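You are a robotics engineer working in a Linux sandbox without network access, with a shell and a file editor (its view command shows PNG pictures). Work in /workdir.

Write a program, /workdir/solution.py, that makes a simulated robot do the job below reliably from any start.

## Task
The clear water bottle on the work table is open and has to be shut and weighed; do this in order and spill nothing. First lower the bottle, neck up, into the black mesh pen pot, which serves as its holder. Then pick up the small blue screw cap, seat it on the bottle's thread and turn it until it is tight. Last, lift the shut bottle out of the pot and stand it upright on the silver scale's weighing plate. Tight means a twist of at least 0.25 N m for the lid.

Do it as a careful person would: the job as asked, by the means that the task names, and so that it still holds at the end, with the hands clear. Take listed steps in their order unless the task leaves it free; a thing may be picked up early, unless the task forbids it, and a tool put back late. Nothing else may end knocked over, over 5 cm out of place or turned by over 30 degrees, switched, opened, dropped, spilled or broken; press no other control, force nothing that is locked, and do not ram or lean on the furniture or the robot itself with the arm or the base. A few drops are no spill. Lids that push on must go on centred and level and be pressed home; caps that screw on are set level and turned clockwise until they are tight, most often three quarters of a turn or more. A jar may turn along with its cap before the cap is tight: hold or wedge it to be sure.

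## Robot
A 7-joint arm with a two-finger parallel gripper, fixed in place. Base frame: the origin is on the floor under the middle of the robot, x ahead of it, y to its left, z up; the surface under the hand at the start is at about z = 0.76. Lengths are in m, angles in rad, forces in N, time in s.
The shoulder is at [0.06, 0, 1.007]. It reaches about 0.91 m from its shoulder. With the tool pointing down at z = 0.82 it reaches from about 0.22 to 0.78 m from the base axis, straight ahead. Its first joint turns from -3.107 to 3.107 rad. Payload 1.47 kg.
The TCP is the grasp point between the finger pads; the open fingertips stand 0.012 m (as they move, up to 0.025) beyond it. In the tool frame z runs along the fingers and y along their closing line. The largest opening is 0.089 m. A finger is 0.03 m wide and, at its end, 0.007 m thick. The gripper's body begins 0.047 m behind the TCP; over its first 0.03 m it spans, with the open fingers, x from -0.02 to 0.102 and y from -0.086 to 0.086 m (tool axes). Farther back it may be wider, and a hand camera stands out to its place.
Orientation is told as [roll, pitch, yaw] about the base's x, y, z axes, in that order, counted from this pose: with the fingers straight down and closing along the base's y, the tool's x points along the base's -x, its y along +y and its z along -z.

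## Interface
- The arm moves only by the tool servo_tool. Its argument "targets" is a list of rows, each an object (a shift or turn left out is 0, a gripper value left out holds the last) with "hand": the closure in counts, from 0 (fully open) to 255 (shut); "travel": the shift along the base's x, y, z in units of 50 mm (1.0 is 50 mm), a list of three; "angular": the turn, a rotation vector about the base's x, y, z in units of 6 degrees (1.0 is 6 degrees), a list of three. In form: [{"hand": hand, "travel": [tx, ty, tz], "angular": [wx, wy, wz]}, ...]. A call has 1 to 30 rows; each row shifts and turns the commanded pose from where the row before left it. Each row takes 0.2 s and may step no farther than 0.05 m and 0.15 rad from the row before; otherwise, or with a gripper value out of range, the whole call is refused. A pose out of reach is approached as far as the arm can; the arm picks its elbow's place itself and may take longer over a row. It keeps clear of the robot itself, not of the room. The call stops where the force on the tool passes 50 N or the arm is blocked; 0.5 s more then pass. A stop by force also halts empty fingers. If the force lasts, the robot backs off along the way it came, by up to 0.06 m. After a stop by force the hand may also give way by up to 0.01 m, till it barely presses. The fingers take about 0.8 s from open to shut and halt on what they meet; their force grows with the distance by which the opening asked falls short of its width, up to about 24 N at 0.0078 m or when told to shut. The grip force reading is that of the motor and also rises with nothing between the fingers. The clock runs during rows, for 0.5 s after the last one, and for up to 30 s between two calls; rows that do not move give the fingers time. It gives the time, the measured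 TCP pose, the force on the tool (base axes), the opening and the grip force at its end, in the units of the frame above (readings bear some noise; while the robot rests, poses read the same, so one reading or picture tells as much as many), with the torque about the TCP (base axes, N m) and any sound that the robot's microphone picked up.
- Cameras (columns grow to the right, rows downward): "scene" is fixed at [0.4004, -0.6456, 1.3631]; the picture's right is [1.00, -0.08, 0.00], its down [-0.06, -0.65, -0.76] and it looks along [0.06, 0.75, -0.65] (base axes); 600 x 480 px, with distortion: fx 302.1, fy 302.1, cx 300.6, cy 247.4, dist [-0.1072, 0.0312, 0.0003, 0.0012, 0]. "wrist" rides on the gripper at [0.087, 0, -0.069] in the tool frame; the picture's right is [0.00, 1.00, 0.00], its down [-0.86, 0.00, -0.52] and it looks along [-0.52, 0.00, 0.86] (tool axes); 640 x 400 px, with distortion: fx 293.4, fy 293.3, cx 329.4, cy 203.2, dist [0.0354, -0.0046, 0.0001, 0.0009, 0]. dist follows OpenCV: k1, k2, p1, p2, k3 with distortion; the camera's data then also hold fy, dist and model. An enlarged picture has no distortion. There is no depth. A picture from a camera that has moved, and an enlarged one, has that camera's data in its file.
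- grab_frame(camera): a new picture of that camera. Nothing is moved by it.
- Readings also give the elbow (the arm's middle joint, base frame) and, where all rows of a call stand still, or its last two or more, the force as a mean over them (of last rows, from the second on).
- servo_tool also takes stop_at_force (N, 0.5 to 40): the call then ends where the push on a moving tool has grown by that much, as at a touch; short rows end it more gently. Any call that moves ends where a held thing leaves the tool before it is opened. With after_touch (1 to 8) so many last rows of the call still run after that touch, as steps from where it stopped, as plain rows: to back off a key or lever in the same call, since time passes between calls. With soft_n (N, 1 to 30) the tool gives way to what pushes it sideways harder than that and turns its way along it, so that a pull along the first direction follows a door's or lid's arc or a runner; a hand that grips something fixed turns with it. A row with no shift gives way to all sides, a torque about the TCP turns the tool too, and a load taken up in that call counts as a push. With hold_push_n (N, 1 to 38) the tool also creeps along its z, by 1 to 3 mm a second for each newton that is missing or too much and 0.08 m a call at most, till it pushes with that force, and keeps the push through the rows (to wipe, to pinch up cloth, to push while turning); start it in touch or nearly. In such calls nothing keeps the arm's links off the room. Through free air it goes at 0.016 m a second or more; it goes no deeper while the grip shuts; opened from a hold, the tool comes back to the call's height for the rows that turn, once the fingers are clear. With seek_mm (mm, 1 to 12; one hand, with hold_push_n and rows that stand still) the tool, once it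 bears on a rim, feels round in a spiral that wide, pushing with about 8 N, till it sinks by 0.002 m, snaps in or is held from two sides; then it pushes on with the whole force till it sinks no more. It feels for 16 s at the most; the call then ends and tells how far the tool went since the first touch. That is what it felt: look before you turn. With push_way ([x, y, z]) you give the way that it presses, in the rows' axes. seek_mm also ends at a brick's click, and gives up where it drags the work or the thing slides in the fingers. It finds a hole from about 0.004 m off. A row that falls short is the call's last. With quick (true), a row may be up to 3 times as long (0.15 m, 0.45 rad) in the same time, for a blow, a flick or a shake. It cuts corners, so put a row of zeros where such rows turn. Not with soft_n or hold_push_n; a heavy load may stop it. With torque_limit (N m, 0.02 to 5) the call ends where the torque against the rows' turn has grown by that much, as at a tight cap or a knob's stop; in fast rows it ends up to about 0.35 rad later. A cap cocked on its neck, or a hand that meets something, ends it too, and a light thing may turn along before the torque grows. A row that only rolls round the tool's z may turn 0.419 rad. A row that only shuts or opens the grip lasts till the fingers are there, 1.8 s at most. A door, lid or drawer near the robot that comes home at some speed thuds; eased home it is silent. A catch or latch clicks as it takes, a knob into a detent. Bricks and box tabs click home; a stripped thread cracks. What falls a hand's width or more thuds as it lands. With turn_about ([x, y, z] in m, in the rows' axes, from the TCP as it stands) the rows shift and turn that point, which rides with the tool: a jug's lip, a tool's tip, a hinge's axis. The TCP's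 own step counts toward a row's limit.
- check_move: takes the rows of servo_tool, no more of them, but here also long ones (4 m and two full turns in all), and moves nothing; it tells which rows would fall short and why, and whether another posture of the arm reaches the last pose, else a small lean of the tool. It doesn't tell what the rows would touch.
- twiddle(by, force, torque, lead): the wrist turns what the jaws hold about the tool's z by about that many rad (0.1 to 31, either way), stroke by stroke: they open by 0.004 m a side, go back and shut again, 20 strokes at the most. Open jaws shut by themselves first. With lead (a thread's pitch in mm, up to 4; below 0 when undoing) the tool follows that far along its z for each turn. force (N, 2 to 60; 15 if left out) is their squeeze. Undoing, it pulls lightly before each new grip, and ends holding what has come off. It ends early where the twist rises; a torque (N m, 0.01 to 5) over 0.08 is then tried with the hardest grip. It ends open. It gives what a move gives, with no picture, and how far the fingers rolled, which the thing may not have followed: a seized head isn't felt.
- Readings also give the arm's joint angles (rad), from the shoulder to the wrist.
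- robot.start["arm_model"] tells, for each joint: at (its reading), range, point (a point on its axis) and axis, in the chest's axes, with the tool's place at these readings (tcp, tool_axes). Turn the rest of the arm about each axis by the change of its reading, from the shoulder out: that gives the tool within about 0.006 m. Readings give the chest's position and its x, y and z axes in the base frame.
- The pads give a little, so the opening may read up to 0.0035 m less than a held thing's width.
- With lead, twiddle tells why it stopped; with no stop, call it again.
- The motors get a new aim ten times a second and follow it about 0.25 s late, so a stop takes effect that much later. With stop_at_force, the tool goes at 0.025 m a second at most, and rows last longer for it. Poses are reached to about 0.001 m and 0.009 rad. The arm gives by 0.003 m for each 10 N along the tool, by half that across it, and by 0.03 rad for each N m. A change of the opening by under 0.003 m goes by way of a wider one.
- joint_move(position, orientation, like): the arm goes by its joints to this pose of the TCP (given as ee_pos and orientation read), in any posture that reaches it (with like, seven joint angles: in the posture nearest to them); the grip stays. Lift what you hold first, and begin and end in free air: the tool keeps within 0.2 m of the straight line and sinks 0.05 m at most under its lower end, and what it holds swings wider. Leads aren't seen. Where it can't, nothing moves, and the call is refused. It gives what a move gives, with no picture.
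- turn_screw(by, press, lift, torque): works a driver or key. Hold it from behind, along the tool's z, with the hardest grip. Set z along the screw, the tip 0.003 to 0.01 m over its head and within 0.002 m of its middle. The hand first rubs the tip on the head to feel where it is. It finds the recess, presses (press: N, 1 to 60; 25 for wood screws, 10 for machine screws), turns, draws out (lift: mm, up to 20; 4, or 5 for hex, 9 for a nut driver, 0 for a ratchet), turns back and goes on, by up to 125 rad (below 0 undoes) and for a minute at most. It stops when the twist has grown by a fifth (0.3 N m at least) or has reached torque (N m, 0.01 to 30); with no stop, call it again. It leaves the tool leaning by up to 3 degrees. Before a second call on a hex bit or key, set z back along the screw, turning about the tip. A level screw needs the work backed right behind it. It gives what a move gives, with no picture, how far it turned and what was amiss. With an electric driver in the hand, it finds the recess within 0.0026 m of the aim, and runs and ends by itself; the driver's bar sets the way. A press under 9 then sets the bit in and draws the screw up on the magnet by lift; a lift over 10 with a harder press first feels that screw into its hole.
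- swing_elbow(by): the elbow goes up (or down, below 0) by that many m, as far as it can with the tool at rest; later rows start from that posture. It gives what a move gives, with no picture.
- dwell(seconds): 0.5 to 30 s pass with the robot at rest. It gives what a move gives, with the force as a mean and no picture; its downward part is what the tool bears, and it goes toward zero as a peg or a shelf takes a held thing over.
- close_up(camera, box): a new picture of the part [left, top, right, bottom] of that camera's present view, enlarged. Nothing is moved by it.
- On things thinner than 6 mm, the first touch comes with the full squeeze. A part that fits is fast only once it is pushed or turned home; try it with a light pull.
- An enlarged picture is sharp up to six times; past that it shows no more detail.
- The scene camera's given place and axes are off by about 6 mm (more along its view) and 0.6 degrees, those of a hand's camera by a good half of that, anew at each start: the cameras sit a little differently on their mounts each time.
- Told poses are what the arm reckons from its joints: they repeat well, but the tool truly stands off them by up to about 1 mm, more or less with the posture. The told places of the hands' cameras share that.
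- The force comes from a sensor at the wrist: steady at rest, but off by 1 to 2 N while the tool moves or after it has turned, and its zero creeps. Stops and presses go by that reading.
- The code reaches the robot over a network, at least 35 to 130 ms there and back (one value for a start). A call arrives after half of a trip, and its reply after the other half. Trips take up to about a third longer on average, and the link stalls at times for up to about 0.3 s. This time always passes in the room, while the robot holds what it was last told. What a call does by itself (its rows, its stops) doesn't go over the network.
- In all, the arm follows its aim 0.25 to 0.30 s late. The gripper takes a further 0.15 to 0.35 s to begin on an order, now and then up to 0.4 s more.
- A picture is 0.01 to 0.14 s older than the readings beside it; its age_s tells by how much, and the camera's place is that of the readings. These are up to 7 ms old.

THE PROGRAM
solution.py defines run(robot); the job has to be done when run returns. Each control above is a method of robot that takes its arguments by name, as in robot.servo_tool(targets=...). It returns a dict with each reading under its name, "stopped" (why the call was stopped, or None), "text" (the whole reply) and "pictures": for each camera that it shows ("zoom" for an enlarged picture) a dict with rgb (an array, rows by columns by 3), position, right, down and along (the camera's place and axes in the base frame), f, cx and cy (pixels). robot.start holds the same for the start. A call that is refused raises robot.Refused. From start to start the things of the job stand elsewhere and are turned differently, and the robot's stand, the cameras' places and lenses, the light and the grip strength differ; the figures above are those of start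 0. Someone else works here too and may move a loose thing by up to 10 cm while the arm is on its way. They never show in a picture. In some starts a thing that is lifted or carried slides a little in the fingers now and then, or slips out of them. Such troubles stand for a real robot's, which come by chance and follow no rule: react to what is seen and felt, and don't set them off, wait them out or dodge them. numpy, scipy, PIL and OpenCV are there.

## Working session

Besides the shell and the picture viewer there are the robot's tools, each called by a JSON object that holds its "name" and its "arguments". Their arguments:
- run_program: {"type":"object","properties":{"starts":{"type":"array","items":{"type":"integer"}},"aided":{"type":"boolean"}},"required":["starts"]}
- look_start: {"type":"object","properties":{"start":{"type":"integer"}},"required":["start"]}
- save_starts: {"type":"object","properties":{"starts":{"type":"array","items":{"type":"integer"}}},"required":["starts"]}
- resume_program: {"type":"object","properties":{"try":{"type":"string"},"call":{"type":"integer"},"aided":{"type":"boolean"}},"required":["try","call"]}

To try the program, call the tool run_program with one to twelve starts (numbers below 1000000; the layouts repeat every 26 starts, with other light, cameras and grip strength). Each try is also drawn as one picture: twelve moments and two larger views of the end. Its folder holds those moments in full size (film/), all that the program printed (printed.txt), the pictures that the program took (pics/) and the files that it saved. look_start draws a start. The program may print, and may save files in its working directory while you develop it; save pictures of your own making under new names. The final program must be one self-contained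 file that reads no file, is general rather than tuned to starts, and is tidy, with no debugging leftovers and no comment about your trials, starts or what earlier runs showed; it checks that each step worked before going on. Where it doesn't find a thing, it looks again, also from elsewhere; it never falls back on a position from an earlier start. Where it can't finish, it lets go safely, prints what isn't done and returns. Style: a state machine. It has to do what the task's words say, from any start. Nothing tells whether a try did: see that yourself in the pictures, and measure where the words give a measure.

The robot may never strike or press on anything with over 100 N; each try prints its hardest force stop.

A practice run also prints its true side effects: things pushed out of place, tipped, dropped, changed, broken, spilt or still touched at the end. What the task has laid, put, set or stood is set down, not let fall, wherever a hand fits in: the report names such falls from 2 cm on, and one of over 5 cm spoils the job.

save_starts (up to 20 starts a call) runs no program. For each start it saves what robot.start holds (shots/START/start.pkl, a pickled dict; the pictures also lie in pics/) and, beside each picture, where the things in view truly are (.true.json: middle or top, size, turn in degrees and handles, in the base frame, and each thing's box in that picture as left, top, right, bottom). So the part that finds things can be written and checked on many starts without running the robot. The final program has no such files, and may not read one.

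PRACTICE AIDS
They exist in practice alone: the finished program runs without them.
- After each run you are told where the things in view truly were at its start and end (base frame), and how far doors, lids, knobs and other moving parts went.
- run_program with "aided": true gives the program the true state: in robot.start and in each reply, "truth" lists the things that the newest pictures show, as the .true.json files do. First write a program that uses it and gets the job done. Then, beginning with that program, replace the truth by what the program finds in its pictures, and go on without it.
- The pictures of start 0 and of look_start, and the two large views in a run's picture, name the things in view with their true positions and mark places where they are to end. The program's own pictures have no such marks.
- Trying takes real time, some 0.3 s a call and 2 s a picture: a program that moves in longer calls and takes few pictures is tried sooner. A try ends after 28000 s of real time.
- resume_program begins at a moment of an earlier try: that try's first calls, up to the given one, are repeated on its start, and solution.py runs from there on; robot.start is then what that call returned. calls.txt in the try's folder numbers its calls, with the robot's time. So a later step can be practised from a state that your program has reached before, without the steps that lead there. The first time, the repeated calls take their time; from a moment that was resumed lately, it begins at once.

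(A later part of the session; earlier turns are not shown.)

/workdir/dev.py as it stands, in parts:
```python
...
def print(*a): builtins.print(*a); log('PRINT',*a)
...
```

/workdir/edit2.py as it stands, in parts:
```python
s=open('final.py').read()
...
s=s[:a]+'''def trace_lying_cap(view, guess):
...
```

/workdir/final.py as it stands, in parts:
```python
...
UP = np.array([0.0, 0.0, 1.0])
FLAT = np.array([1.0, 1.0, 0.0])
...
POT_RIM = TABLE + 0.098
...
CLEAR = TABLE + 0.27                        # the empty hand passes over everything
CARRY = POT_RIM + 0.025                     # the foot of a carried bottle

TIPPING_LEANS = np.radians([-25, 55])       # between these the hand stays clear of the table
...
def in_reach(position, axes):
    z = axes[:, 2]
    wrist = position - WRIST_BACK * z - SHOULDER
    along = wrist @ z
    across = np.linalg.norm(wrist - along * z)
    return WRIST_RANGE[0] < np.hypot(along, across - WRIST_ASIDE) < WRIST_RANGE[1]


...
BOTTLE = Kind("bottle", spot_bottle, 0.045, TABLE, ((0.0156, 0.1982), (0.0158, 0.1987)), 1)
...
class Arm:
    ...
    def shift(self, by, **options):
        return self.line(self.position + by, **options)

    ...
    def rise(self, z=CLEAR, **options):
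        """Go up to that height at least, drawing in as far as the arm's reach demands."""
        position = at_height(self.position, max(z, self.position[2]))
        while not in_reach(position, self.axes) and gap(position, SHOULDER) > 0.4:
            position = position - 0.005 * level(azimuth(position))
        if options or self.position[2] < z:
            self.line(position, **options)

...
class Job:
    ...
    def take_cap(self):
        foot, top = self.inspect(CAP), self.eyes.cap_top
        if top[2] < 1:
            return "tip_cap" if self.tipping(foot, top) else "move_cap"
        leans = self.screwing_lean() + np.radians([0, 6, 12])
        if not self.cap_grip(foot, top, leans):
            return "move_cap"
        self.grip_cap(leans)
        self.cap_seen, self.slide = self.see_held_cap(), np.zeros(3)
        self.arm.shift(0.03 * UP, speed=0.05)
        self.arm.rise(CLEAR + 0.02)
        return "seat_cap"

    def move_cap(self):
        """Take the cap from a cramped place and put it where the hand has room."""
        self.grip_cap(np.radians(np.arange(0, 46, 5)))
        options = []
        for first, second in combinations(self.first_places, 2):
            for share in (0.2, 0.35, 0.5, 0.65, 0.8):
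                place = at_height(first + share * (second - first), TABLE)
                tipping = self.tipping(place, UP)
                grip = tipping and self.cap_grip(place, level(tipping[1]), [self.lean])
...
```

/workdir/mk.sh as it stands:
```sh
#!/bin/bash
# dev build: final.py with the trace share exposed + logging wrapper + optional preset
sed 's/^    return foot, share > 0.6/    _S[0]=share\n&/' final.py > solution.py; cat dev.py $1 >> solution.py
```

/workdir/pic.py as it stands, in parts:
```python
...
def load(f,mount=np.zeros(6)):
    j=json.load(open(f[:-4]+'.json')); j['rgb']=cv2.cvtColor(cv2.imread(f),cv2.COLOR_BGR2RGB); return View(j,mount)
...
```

View /workdir/runs/047_start2010/film.png

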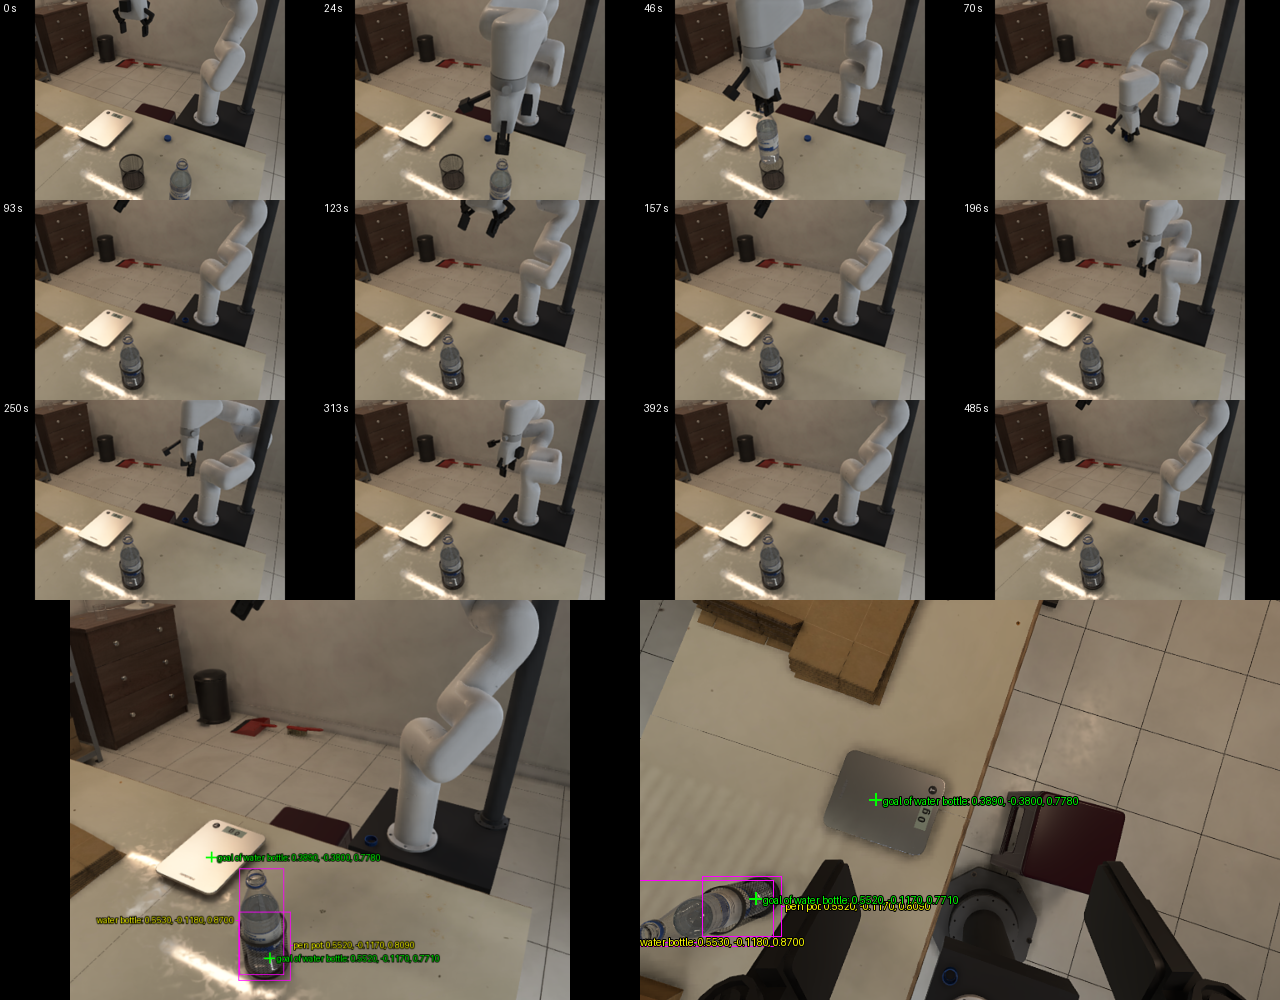

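```bash
cd /workdir && sed -n 56,125p runs/047_start2010/calls.txt | tr '\n' ';'; echo; tail -24 runs/047_start2010/calls.txt | tr '\n' ';'; ls runs/047_start2010/pics | grep -v json | tr '\n' ' '
```

```text
56 70.3 s grab_frame;57 70.5 s close_up;58 72.0 s servo_tool;59 75.1 s servo_tool;60 76.0 s servo_tool;61 77.4 s servo_tool;62 78.9 s servo_tool;63 80.6 s servo_tool;64 83.0 s servo_tool;65 83.2 s grab_frame;66 84.3 s servo_tool;67 84.4 s grab_frame;68 84.6 s close_up;69 86.3 s joint_move;70 86.5 s grab_frame;71 88.4 s servo_tool;72 88.5 s grab_frame;73 91.2 s servo_tool;74 91.4 s grab_frame;75 93.3 s servo_tool;76 93.5 s grab_frame;77 97.8 s servo_tool;78 97.9 s grab_frame;79 102.6 s servo_tool;80 102.7 s grab_frame;81 102.9 s close_up;82 106.8 s servo_tool;83 107.6 s servo_tool;84 109.1 s servo_tool;85 110.8 s servo_tool;86 111.9 s servo_tool;87 115.9 s servo_tool;88 116.1 s grab_frame;89 117.2 s servo_tool;90 117.3 s grab_frame;91 117.5 s close_up;92 120.9 s joint_move;93 121.0 s grab_frame;94 122.9 s servo_tool;95 123.0 s grab_frame;96 125.9 s servo_tool;97 126.0 s grab_frame;98 127.9 s servo_tool;99 128.1 s grab_frame;100 131.8 s servo_tool;101 132.0 s grab_frame;102 132.2 s close_up;103 135.9 s servo_tool;104 136.8 s servo_tool;105 138.3 s servo_tool;106 140.0 s servo_tool;107 141.1 s servo_tool;108 146.0 s servo_tool;109 146.2 s grab_frame;110 148.1 s servo_tool;111 148.2 s grab_frame;112 148.4 s close_up;113 151.8 s joint_move;114 151.9 s grab_frame;115 153.8 s servo_tool;116 154.0 s grab_frame;117 156.7 s servo_tool;118 156.8 s grab_frame;119 158.7 s servo_tool;120 158.9 s grab_frame;121 162.5 s servo_tool;122 162.7 s grab_frame;123 162.8 s close_up;124 166.6 s servo_tool;125 167.5 s servo_tool;
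330 451.0 s grab_frame;331 455.3 s servo_tool;332 455.4 s grab_frame;333 459.7 s servo_tool;334 459.9 s grab_frame;335 460.0 s close_up;336 463.9 s servo_tool;337 464.7 s servo_tool;338 466.2 s servo_tool;339 467.9 s servo_tool;340 468.9 s servo_tool;341 472.8 s servo_tool;342 472.9 s grab_frame;343 474.1 s servo_tool;344 474.2 s grab_frame;345 474.4 s close_up;346 477.8 s joint_move;347 478.0 s grab_frame;348 479.9 s servo_tool;349 480.0 s grab_frame;350 482.9 s servo_tool;351 483.0 s grab_frame;352 485.0 s servo_tool;353 485.1 s grab_frame;000_scene.png 000_wrist.png 003_wrist.png 005_wrist.png 008_wrist.png 009_zoom.png 011_wrist.png 012_zoom.png 015_wrist.png 016_zoom.png 019_wrist.png 020_zoom.png 022_wrist.png 023_zoom.png 026_wrist.png 027_zoom.png 029_wrist.png 030_zoom.png 041_wrist.png 042_zoom.png 052_wrist.png 053_zoom.png 054_wrist.png 056_wrist.png 057_zoom.png 061_wrist.png 062_zoom.png 068_wrist.png 069_zoom.png 079_wrist.png 081_wrist.png 082_zoom.png 084_wrist.png 087_wrist.png 089_wrist.png 091_wrist.png 094_wrist.png 097_wrist.png 098_zoom.png 107_wrist.png 109_wrist.png 110_zoom.png 112_wrist.png 115_wrist.png 117_wrist.png 119_wrist.png 122_wrist.png 123_zoom.png 131_wrist.png 134_wrist.png 135_zoom.png 137_wrist.png 139_wrist.png 142_wrist.png 144_wrist.png 146_wrist.png 147_zoom.png 156_wrist.png 158_wrist.png 159_zoom.png 161_wrist.png 163_wrist.png 166_wrist.png 168_wrist.png 170_wrist.png 171_zoom.png 179_wrist.png 182_wrist.png 183_zoom.png 185_wrist.png 187_wrist.png 189_wrist.png 191_wrist.png 194_wrist.png 195_zoom.png 203_wrist.png 205_wrist.png 206_zoom.png 208_wrist.png 210_wrist.png 212_wrist.png 214_wrist.png 217_wrist.png 218_zoom.png 226_wrist.png 228_wrist.png 229_zoom.png 231_wrist.png 233_wrist.png 235_wrist.png 237_wrist.png 240_wrist.png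 241_zoom.png 248_wrist.png 251_wrist.png 252_zoom.png 254_wrist.png 256_wrist.png 258_wrist.png 260_wrist.png 262_wrist.png 263_zoom.png 271_wrist.png 273_wrist.png 274_zoom.png 276_wrist.png 278_wrist.png 281_wrist.png 283_wrist.png 285_wrist.png 286_zoom.png 294_wrist.png 296_wrist.png 297_zoom.png 299_wrist.png 301_wrist.png 303_wrist.png 305_wrist.png 307_wrist.png 308_zoom.png 316_wrist.png 318_wrist.png 319_zoom.png 321_wrist.png 323_wrist.png 325_wrist.png 328_wrist.png 330_wrist.png 331_zoom.png 338_wrist.png 340_wrist.png 341_zoom.png 344_wrist.png 346_wrist.png 348_wrist.png 350_wrist.png 352_wrist.png 353_zoom.png 361_wrist.png 363_wrist.png 364_zoom.png 366_wrist.png 368_wrist.png 370_wrist.png 372_wrist.png 374_wrist.png 376_wrist.png 377_zoom.png 385_wrist.png 387_wrist.png 388_zoom.png 390_wrist.png 392_wrist.png 394_wrist.png 396_wrist.png 
```

```bash
cd /workdir && cat > drops.py <<'E'
import glob,re,numpy as np
for R in sorted(glob.glob('runs/0[2-9]*')):
    try: L=open(R+'/log.txt').read().split('\n')
    except: continue
    st=''
    for i,l in enumerate(L):
        if l.startswith('STATE'): st=l.split()[1]
        if 'left the tool' in l and 'p=[' in l and 'cap' in st:
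            p=np.array(re.search(r'p=\[([^]]*)\]',l)[1].split(),float)
            q=None
            for m in L[i:i+40]:
                if m.startswith('STATE take_cap') : 
                    if q is not None: break
                t=re.search(r'lid (\[[^]]*\]) y\S+ t(\S+)',m)
                if t: q=np.array(eval(t[1]));ti=t[2]
                t=re.search(r'spot cap (\S+)@\[([^]]*)\]',m)
                if q is None and t and float(t[1])>.8: q=np.array(t[2].split()+[0],float); ti='?'
            if q is not None: print(R[5:],st,'from',np.round(p,2),'h',round(p[2]-.787,2),'moved',np.round(np.linalg.norm((q-p)[:2]),3),'to',q,'tilt',ti)
E
python drops.py; cat > layouts.py <<'E'
import glob,json,numpy as np
seen=set()
for f in sorted(glob.glob('shots/*/'),key=lambda s:int(s.split('/')[1])):
    n=int(f.split('/')[1])
    T={}
    for j in glob.glob(f+'**/*.true.json',recursive=True):
        d=json.load(open(j)); d=d if isinstance(d,list) else d.get('things',d)
        for t in d: T[t['name']]=t.get('centre',t.get('top'))
    if n%26 in seen or 'lid' not in T or 'pen pot' not in T: continue
    seen.add(n%26); c,p=np.array(T['lid']),np.array(T['pen pot'])
    print(n%26,c[:2],p[:2],round(np.linalg.norm((c-p)[:2]),3))
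E
python layouts.py
```

```text
028_start82 seat_cap from [ 0.61 -0.2   1.03] h 0.24 moved 0.034 to [ 0.575 -0.206  0.766] tilt 0
029_start89 take_cap from [0.1  0.39 1.02] h 0.23 moved 0.016 to [0.088 0.398 0.766] tilt 0
029_start92 seat_cap from [0.16 0.32 1.05] h 0.26 moved 0.017 to [0.154 0.3   0.766] tilt 0
030_start102 seat_cap from [0.2  0.53 1.03] h 0.24 moved 0.101 to [0.223 0.43  0.766] tilt 180
030_start102 take_cap from [0.23 0.43 0.91] h 0.13 moved 0.001 to [0.225 0.43  0.766] tilt 180
030_start102 seat_cap from [0.23 0.43 1.05] h 0.26 moved 0.002 to [0.226 0.43  0.   ] tilt ?
034_start102 seat_cap from [0.17 0.48 1.03] h 0.25 moved 0.101 to [0.098 0.55  0.   ] tilt ?
034_start112 seat_cap from [ 0.5  -0.15  1.03] h 0.24 moved 0.047 to [ 0.486 -0.104  0.   ] tilt ?
034_start112 seat_cap from [ 0.43 -0.02  1.05] h 0.26 moved 0.005 to [ 0.434 -0.014  0.   ] tilt ?
034_start99 seat_cap from [0.16 0.51 1.03] h 0.24 moved 0.125 to [0.122 0.39  0.   ] tilt ?
036_start99 take_cap from [0.1  0.34 0.92] h 0.13 moved 0.012 to [0.097 0.356 0.766] tilt 0
036_start99 seat_cap from [0.18 0.55 1.03] h 0.24 moved 0.094 to [0.129 0.467 0.766] tilt 180
036_start99 take_cap from [0.13 0.47 0.99] h 0.21 moved 0.005 to [0.134 0.468 0.766] tilt 0
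037_start102 move_cap from [0.03 0.55 0.87] h 0.09 moved 0.134 to [0.046 0.42  0.766] tilt 0
038_start114 seat_cap from [ 0.5  -0.24  1.03] h 0.24 moved 0.07 to [ 0.431 -0.21   0.766] tilt 180
038_start118 seat_cap from [0.26 0.51 1.03] h 0.24 moved 0.267 to [0.232 0.248 0.766] tilt 0
038_start125 take_cap from [0.1  0.34 0.95] h 0.16 moved 0.011 to [0.101 0.353 0.766] tilt 0
041_start1002 take_cap from [0.15 0.3  0.82] h 0.03 moved 0.004 to [0.144 0.298 0.   ] tilt ?
1 [0.323 0.182] [0.61  0.304] 0.312
2 [0.1  0.29] [0.283 0.556] 0.323
3 [ 0.38 -0.1 ] [ 0.607 -0.176] 0.239
4 [ 0.38 -0.21] [ 0.732 -0.139] 0.359
6 [0.1   0.325] [-0.001  0.528] 0.227
7 [0.15  0.352] [0.084 0.667] 0.322
9 [0.1   0.296] [0.132 0.582] 0.288
10 [ 0.38  -0.185] [ 0.56  -0.213] 0.182
11 [0.1   0.386] [0.156 0.546] 0.17
14 [0.15  0.298] [0.267 0.619] 0.342
16 [0.1   0.339] [0.258 0.581] 0.289
17 [ 0.256 -0.1  ] [ 0.522 -0.196] 0.283
19 [0.351 0.209] [0.536 0.399] 0.265
20 [0.257 0.43 ] [0.205 0.744] 0.318
22 [ 0.316 -0.1  ] [ 0.641 -0.119] 0.326
23 [ 0.38 -0.16] [ 0.576 -0.122] 0.2
24 [0.1   0.324] [0.192 0.595] 0.286
25 [0.171 0.43 ] [0.266 0.663] 0.252
12 [ 0.239 -0.1  ] [ 0.505 -0.288] 0.326
```

View /workdir/runs/047_start2006/film.png

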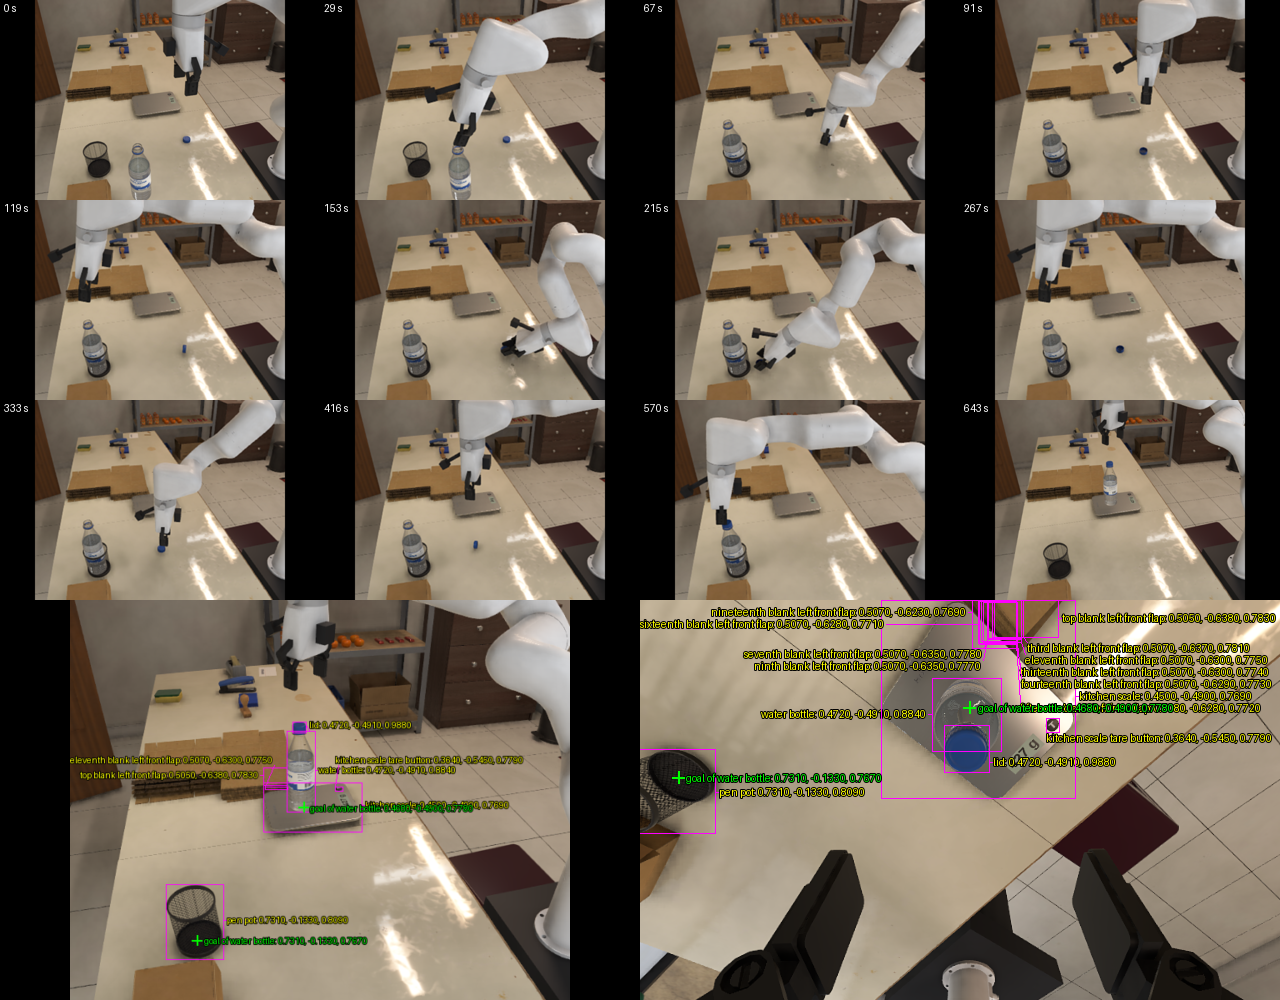

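```bash
cd /workdir && python - <<'E'
s=open('final.py').read()
a='''        self.arm.shift(0.03 * UP, speed=0.05)
        self.arm.rise(CLEAR + 0.02)
        return "seat_cap"
'''
assert s.count(a)==1
s=s.replace(a,'''        self.arm.shift(0.03 * UP, speed=0.05)
        self.carry_inward()
        self.arm.rise(CLEAR + 0.02)
        return "seat_cap"

    def carry_inward(self):
        """Bring the cap near the bottle while it is low, so as not to raise it by the table's edge."""
        way = (self.places[BOTTLE.name] - self.arm.position) * FLAT
        share = 1 - HAND_ROOM / np.linalg.norm(way)
        if share > 0.05 and in_reach(self.arm.position + share * way, self.arm.axes):
            self.arm.shift(share * way)
''')
a='''CARRY = POT_RIM + 0.025                     # the foot of a carried bottle
'''
assert a in s
s=s.replace(a,a+'''HAND_ROOM = 0.19                            # the hand can rise this far from the bottle
''')
open('final.py','w').write(s)
E
./mk.sh; python -c "import final"
```

```text
(no output)
```

{"name": "run_program", "arguments": {"starts": [2010,2006,2011,1014,1002,102], "aided": true}}

```text
start 2010: the program ran to its end; ended at 219 s after 157 calls; force stops 0; side effects: none; picture: runs/048_start2010/film.png
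truly, at the start (base frame, m): water bottle middle [0.564, 0.067, 0.866], turned 104.0 degrees; pen pot middle [0.552, -0.117, 0.809], turned -69.0 degrees; kitchen scale pan top [0.389, -0.38, 0.778], turned -90.0 degrees; kitchen scale tare button middle [0.285, -0.435, 0.779], slid to -0.0 (shut 0.0, open 0.002)
truly, at the end (base frame, m): water bottle middle [0.388, -0.381, 0.884], turned 28.0 degrees; pen pot middle [0.553, -0.119, 0.809], turned -71.0 degrees; kitchen scale pan top [0.389, -0.38, 0.778], turned -90.0 degrees; lid middle [0.388, -0.381, 0.988], turned 32.0 degrees; kitchen scale middle [0.371, -0.38, 0.769], turned -90.0 degrees; kitchen scale tare button middle [0.285, -0.435, 0.779], slid to -0.0 (shut 0.0, open 0.002); top blank left front flap middle [0.505, -0.638, 0.783], turned to -0.0 degrees (shut 90.0, open 0.0); second blank left front flap middle [0.506, -0.638, 0.782], turned to -0.0 degrees (shut 90.0, open 0.0); third blank left front flap middle [0.507, -0.637, 0.781], turned to -0.0 degrees (shut 90.0, open 0.0); eleventh blank left front flap middle [0.507, -0.63, 0.775], turned to -0.0 degrees (shut 90.0, open 0.0); nineteenth blank left front flap middle [0.507, -0.623, 0.769], turned to -0.0 degrees (shut 90.0, open 0.0); seventh blank left front flap middle [0.507, -0.635, 0.778], turned to -0.0 degrees (shut 90.0, open 0.0); twenty-sixth blank left front flap middle [0.506, -0.616, 0.763], turned to 0.0 degrees (shut 90.0, open 0.0); twenty-ninth blank left front flap middle [0.497, -0.617, 0.761], turned to 0.0 degrees (shut 90.0, open 0.0); fifteenth blank left front flap middle [0.508, -0.628, 0.772], turned to -0.0 degrees (shut 90.0, open 0.0); twenty-second blank left front flap middle [0.508, -0.62, 0.767],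 turned to -0.0 degrees (shut 90.0, open 0.0)
truly, parts that move: kitchen scale tare button slides from 0 (shut) to 2 (open) mm: -0 at the start, -0 to -0 on the way, -0 at the end; kraft box right lid flap turns from 90 (shut) to 0 (open) degrees: 77 at the start, 77 to 77 on the way, 77 at the end; kraft box lid lip turns from 90 (shut) to 0 (open) degrees: 79 at the start, 79 to 79 on the way, 79 at the end; kraft box lid turns from 90 (shut) to 0 (open) degrees: 90.6 at the start, 90.6 to 90.6 on the way, 90.6 at the end; kraft box right side wall turns from 90 (shut) to 0 (open) degrees: 90 at the start, 90 to 90 on the way, 90 at the end; kraft box front wall turns from 90 (shut) to 0 (open) degrees: 90.5 at the start, 90.5 to 90.5 on the way, 90.5 at the end; kraft box left lid flap turns from 90 (shut) to 0 (open) degrees: 77 at the start, 77 to 77 on the way, 77 at the end; kraft box right lip tab turns from 90 (shut) to 0 (open) degrees: 90 at the start, 90 to 90 on the way, 90 at the end
take_cap: stopped in row 3: the held thing left the tool; the commanded pose is now the measured one
Done: the bottle is shut tight and stands on the scale.

start 2006: the program ran to its end; ended at 200 s after 142 calls; force stops 0; side effects: none; picture: runs/048_start2006/film.png
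truly, at the start (base frame, m): water bottle middle [0.6, -0.003, 0.866], turned 159.0 degrees; pen pot middle [0.732, -0.139, 0.809], turned 145.0 degrees; kitchen scale pan top [0.468, -0.49, 0.778], turned -90.0 degrees; lid middle [0.38, -0.21, 0.766], turned -90.0 degrees; kraft box right lip tab middle [0.713, -0.018, 0.821], turned to 90.0 degrees (shut 90.0, open 0.0); kraft box lid lip middle [0.697, 0.07, 0.824], turned to 79.0 degrees (shut 90.0, open 0.0); kraft box front wall middle [0.703, 0.07, 0.801], turned to 90.5 degrees (shut 90.0, open 0.0); kraft box right lid flap middle [0.759, -0.023, 0.827], turned to 77.0 degrees (shut 90.0, open 0.0); kraft box lid middle [0.759, 0.07, 0.843], turned to 90.6 degrees (shut 90.0, open 0.0)
truly, at the end (base frame, m): water bottle middle [0.469, -0.492, 0.884], turned 105.0 degrees; pen pot middle [0.735, -0.138, 0.809], turned 141.0 degrees; kitchen scale pan top [0.468, -0.49, 0.778], turned -90.0 degrees; lid middle [0.469, -0.492, 0.988], turned 31.0 degrees; kitchen scale middle [0.45, -0.49, 0.769], turned -90.0 degrees; kitchen scale tare button middle [0.364, -0.545, 0.779], slid to -0.0 (shut 0.0, open 0.002); top blank left front flap middle [0.505, -0.638, 0.783], turned to -0.0 degrees (shut 90.0, open 0.0); third blank left front flap middle [0.507, -0.637, 0.781], turned to -0.0 degrees (shut 90.0, open 0.0); seventh blank left front flap middle [0.507, -0.635, 0.778], turned to -0.0 degrees (shut 90.0, open 0.0); eleventh blank left front flap middle [0.507, -0.63, 0.775], turned to -0.0 degrees (shut 90.0, open 0.0); fifteenth blank left front flap middle [0.508, -0.628, 0.772], turned to -0.0 degrees (shut 90.0, open 0.0); sixteenth blank left front flap middle [0.507, -0.628, 0.771],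 turned to -0.0 degrees (shut 90.0, open 0.0); nineteenth blank left front flap middle [0.507, -0.623, 0.769], turned to -0.0 degrees (shut 90.0, open 0.0); twentieth blank left front flap middle [0.507, -0.623, 0.768], turned to -0.0 degrees (shut 90.0, open 0.0); twenty-first blank left front flap middle [0.507, -0.622, 0.767], turned to -0.0 degrees (shut 90.0, open 0.0); twenty-second blank left front flap middle [0.508, -0.62, 0.767], turned to -0.0 degrees (shut 90.0, open 0.0)
truly, parts that move: kraft box right lip tab turns from 90 (shut) to 0 (open) degrees: 90 at the start, 90 to 90 on the way, 90 at the end; kraft box lid lip turns from 90 (shut) to 0 (open) degrees: 79 at the start, 79 to 79 on the way, 79 at the end; kraft box front wall turns from 90 (shut) to 0 (open) degrees: 90.5 at the start, 90.5 to 90.5 on the way, 90.5 at the end; kraft box right lid flap turns from 90 (shut) to 0 (open) degrees: 77 at the start, 77 to 77 on the way, 77 at the end; kraft box lid turns from 90 (shut) to 0 (open) degrees: 90.6 at the start, 90.6 to 90.6 on the way, 90.6 at the end; kraft box left lid flap turns from 90 (shut) to 0 (open) degrees: 77 at the start, 77 to 77 on the way, 77 at the end; kraft box left lip tab turns from 90 (shut) to 0 (open) degrees: 90 at the start, 90 to 90 on the way, 90 at the end; kraft box right side wall turns from 90 (shut) to 0 (open) degrees: 90 at the start, 90 to 90 on the way, 90 at the end
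Done: the bottle is shut tight and stands on the scale.

start 2011: the program ran to its end; ended at 184 s after 135 calls; force stops 0; side effects: none; picture: runs/048_start2011/film.png
truly, at the start (base frame, m): water bottle middle [0.035, 0.609, 0.866], turned 89.0 degrees; pen pot middle [0.132, 0.582, 0.809], turned 88.0 degrees; kitchen scale pan top [0.38, 0.384, 0.778], turned 0.0 degrees; lid middle [0.1, 0.296, 0.766], turned 0.0 degrees; kitchen scale middle [0.38, 0.366, 0.769], turned 0.0 degrees; kitchen scale tare button middle [0.435, 0.28, 0.779], slid to -0.0 (shut 0.0, open 0.002)
truly, at the end (base frame, m): water bottle middle [0.377, 0.382, 0.884], turned 35.0 degrees; pen pot middle [0.13, 0.584, 0.809], turned 84.0 degrees; lid middle [0.377, 0.382, 0.988], turned 126.0 degrees; kitchen scale middle [0.38, 0.366, 0.769], turned 0.0 degrees; kitchen scale tare button middle [0.435, 0.28, 0.779], slid to -0.0 (shut 0.0, open 0.002)
truly, parts that move: kitchen scale tare button slides from 0 (shut) to 2 (open) mm: -0 at the start, -0 to -0 on the way, -0 at the end; kraft box right lid flap turns from 90 (shut) to 0 (open) degrees: 77 at the start, 77 to 77 on the way, 77 at the end; kraft box right lip tab turns from 90 (shut) to 0 (open) degrees: 90 at the start, 90 to 90 on the way, 90 at the end; kraft box right side wall turns from 90 (shut) to 0 (open) degrees: 90 at the start, 90 to 90 on the way, 90 at the end; kraft box lid turns from 90 (shut) to 0 (open) degrees: 90.6 at the start, 90.6 to 90.6 on the way, 90.6 at the end; kraft box lid lip turns from 90 (shut) to 0 (open) degrees: 79 at the start, 79 to 79 on the way, 79 at the end; kraft box front wall turns from 90 (shut) to 0 (open) degrees: 90.5 at the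 start, 90.5 to 90.5 on the way, 90.5 at the end; kraft box left lid flap turns from 90 (shut) to 0 (open) degrees: 77 at the start, 77 to 77 on the way, 77 at the end
Done: the bottle is shut tight and stands on the scale.

start 1014: the program ran to its end; ended at 181 s after 134 calls; force stops 0; side effects: none; picture: runs/048_start1014/film.png
truly, at the start (base frame, m): water bottle middle [0.528, 0.033, 0.866], turned -120.0 degrees; pen pot middle [0.628, -0.111, 0.809], turned -57.0 degrees; kitchen scale pan top [0.343, -0.38, 0.778], turned -90.0 degrees; kitchen scale middle [0.325, -0.38, 0.769], turned -90.0 degrees; kitchen scale tare button middle [0.239, -0.435, 0.779], slid to -0.0 (shut 0.0, open 0.002); lid middle [0.255, -0.1, 0.766], turned -90.0 degrees
truly, at the end (base frame, m): water bottle middle [0.343, -0.379, 0.884], turned 154.0 degrees; pen pot middle [0.628, -0.111, 0.809], turned -59.0 degrees; lid middle [0.343, -0.379, 0.988], turned 26.0 degrees; kitchen scale middle [0.325, -0.38, 0.769], turned -90.0 degrees; kitchen scale tare button middle [0.239, -0.435, 0.779], slid to -0.0 (shut 0.0, open 0.002)
truly, parts that move: kitchen scale tare button slides from 0 (shut) to 2 (open) mm: -0 at the start, -0 to -0 on the way, -0 at the end; kraft box right lip tab turns from 90 (shut) to 0 (open) degrees: 90 at the start, 90 to 90 on the way, 90 at the end; kraft box right lid flap turns from 90 (shut) to 0 (open) degrees: 77 at the start, 77 to 77 on the way, 77 at the end; kraft box lid lip turns from 90 (shut) to 0 (open) degrees: 79 at the start, 79 to 79 on the way, 79 at the end; kraft box lid turns from 90 (shut) to 0 (open) degrees: 90.6 at the start, 90.6 to 90.6 on the way, 90.6 at the end; kraft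 box right side wall turns from 90 (shut) to 0 (open) degrees: 90 at the start, 90 to 90 on the way, 90 at the end; kraft box front wall turns from 90 (shut) to 0 (open) degrees: 90.5 at the start, 90.5 to 90.5 on the way, 90.5 at the end; kraft box left lid flap turns from 90 (shut) to 0 (open) degrees: 77 at the start, 77 to 77 on the way, 77 at the end
Done: the bottle is shut tight and stands on the scale.

start 1002: the program ran to its end; ended at 225 s after 165 calls; force stops 0; side effects: none; picture: runs/048_start1002/film.png
truly, at the start (base frame, m): water bottle middle [-0.007, 0.563, 0.866], turned -97.0 degrees; pen pot middle [0.267, 0.619, 0.809], turned 120.0 degrees; kitchen scale pan top [0.43, 0.386, 0.778], turned 0.0 degrees; lid middle [0.15, 0.298, 0.766], turned 0.0 degrees; kitchen scale middle [0.43, 0.368, 0.769], turned 0.0 degrees
truly, at the end (base frame, m): water bottle middle [0.43, 0.387, 0.884], turned 170.0 degrees; pen pot middle [0.267, 0.618, 0.809], turned 118.0 degrees; kitchen scale pan top [0.43, 0.386, 0.778], turned 0.0 degrees; lid middle [0.43, 0.387, 0.988], turned 93.0 degrees; kitchen scale middle [0.43, 0.368, 0.769], turned 0.0 degrees; kitchen scale tare button middle [0.485, 0.282, 0.779], slid to -0.0 (shut 0.0, open 0.002); top blank left front flap middle [0.688, 0.556, 0.783], turned to -0.0 degrees (shut 90.0, open 0.0); third blank left front flap middle [0.687, 0.557, 0.781], turned to -0.0 degrees (shut 90.0, open 0.0)
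truly, parts that move: kraft box right lid flap turns from 90 (shut) to 0 (open) degrees: 77 at the start, 77 to 77 on the way, 77 at the end; kraft box lid lip turns from 90 (shut) to 0 (open) degrees: 79 at the start, 79 to 79 on the way, 79 at the end; kraft box lid turns from 90 (shut) to 0 (open) degrees: 90.6 at the start, 90.6 to 90.6 on the way, 90.6 at the end; kraft box right side wall turns from 90 (shut) to 0 (open) degrees: 90 at the start, 90 to 90 on the way, 90 at the end; kraft box front wall turns from 90 (shut) to 0 (open) degrees: 90.5 at the start, 90.5 to 90.5 on the way, 90.5 at the end; kraft box left lid flap turns from 90 (shut) to 0 (open) degrees: 77 at the start, 77 to 77 on the way, 77 at the end; kraft box right lip tab turns from 90 (shut) to 0 (open) degrees: 90 at the start, 90 to 90 on the way, 90 at the end; kraft box right front flap turns from 90 (shut) to 0 (open) degrees: 90 at the start, 90 to 90 on the way, 90 at the end
take_cap: stopped in row 8: the held thing left the tool; the commanded pose is now the measured one
Done: the bottle is shut tight and stands on the scale.

start 102: the program ran to its end; ended at 208 s after 143 calls; force stops 0; side effects: none; picture: runs/048_start102/film.png
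truly, at the start (base frame, m): water bottle middle [-0.006, 0.55, 0.866], turned 2.0 degrees; pen pot middle [0.192, 0.595, 0.809], turned -11.0 degrees; kitchen scale pan top [0.38, 0.412, 0.778], turned 0.0 degrees; kitchen scale middle [0.38, 0.394, 0.769], turned 0.0 degrees; lid middle [0.1, 0.324, 0.766], turned 0.0 degrees; kitchen scale tare button middle [0.435, 0.308, 0.779], slid to -0.0 (shut 0.0, open 0.002)
truly, at the end (base frame, m): water bottle middle [0.38, 0.411, 0.884], turned -86.0 degrees; pen pot middle [0.194, 0.596, 0.809], turned -13.0 degrees; lid middle [0.38, 0.411, 0.988], turned 102.0 degrees; kitchen scale middle [0.38, 0.394, 0.769], turned 0.0 degrees; kitchen scale tare button middle [0.435, 0.308, 0.779], slid to -0.0 (shut 0.0, open 0.002)
truly, parts that move: kitchen scale tare button slides from 0 (shut) to 2 (open) mm: -0 at the start, -0 to -0 on the way, -0 at the end; kraft box right lip tab turns from 90 (shut) to 0 (open) degrees: 90 at the start, 90 to 90 on the way, 90 at the end; kraft box right lid flap turns from 90 (shut) to 0 (open) degrees: 77 at the start, 77 to 77 on the way, 77 at the end; kraft box lid lip turns from 90 (shut) to 0 (open) degrees: 79 at the start, 79 to 79 on the way, 79 at the end; kraft box lid turns from 90 (shut) to 0 (open) degrees: 90.6 at the start, 90.6 to 90.6 on the way, 90.6 at the end; kraft box right side wall turns from 90 (shut) to 0 (open) degrees: 90 at the start, 90 to 90 on the way, 90 at the end; kraft box front wall turns from 90 (shut) to 0 (open) degrees: 90.5 at the start, 90.5 to 90.5 on the way, 90.5 at the end; kraft box left lid flap turns from 90 (shut) to 0 (open) degrees: 77 at the start, 77 to 77 on the way, 77 at the end
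Done: the bottle is shut tight and stands on the scale.
```

```bash
cd /workdir && cp final.py final_v7.py && cp final.py solution.py && python drops.py | tail -2; python - <<'E'
import glob,re,numpy as np
for R in sorted(glob.glob('runs/048*')):
    st='';b=l=None;first=None;tests=[]
    for x in open(R+'/log.txt'):
        if x.startswith('STATE'):
            st=x.split()[1]
            if st=='start_thread' and first is None: first=l-b
            if st=='take_shut_bottle': last=l-b
        if 'TRUE' in x:
            for n,y in re.findall(r'(bottle|lid) \[[^]]*\] y(\S+)',x):
                if n=='lid': l=float(y)
                else: b=float(y)
        if st=='tighten' and 'torque_limit' in x: tests.append((round(float(re.search(r"limit': ([\d.]+)",x)[1]),2),'torque grew' in x))
    print(R[5:],'cap turned on the neck',(first-last)%360,tests)
E
cmp solution.py final.py && grep -n "open(\|truth\|imwrite\|pickle" solution.py; echo checked
```

```text
048_start1002 take_cap from [0.19 0.41 0.82] h 0.03 moved 0.098 to [0.153 0.314 0.766] tilt 0
048_start2010 take_cap from [ 0.36 -0.1   0.83] h 0.04 moved 0.008 to [ 0.366 -0.111  0.766] tilt 0
048_start1002 cap turned on the neck 260.0 [(0.31, True)]
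048_start1014 cap turned on the neck 265.0 [(0.3, True)]
048_start102 cap turned on the neck 257.0 [(0.3, True)]
048_start2006 cap turned on the neck 262.0 [(0.31, True)]
048_start2010 cap turned on the neck 256.0 [(0.3, True)]
048_start2011 cap turned on the neck 260.0 [(0.28, True)]
checked
```

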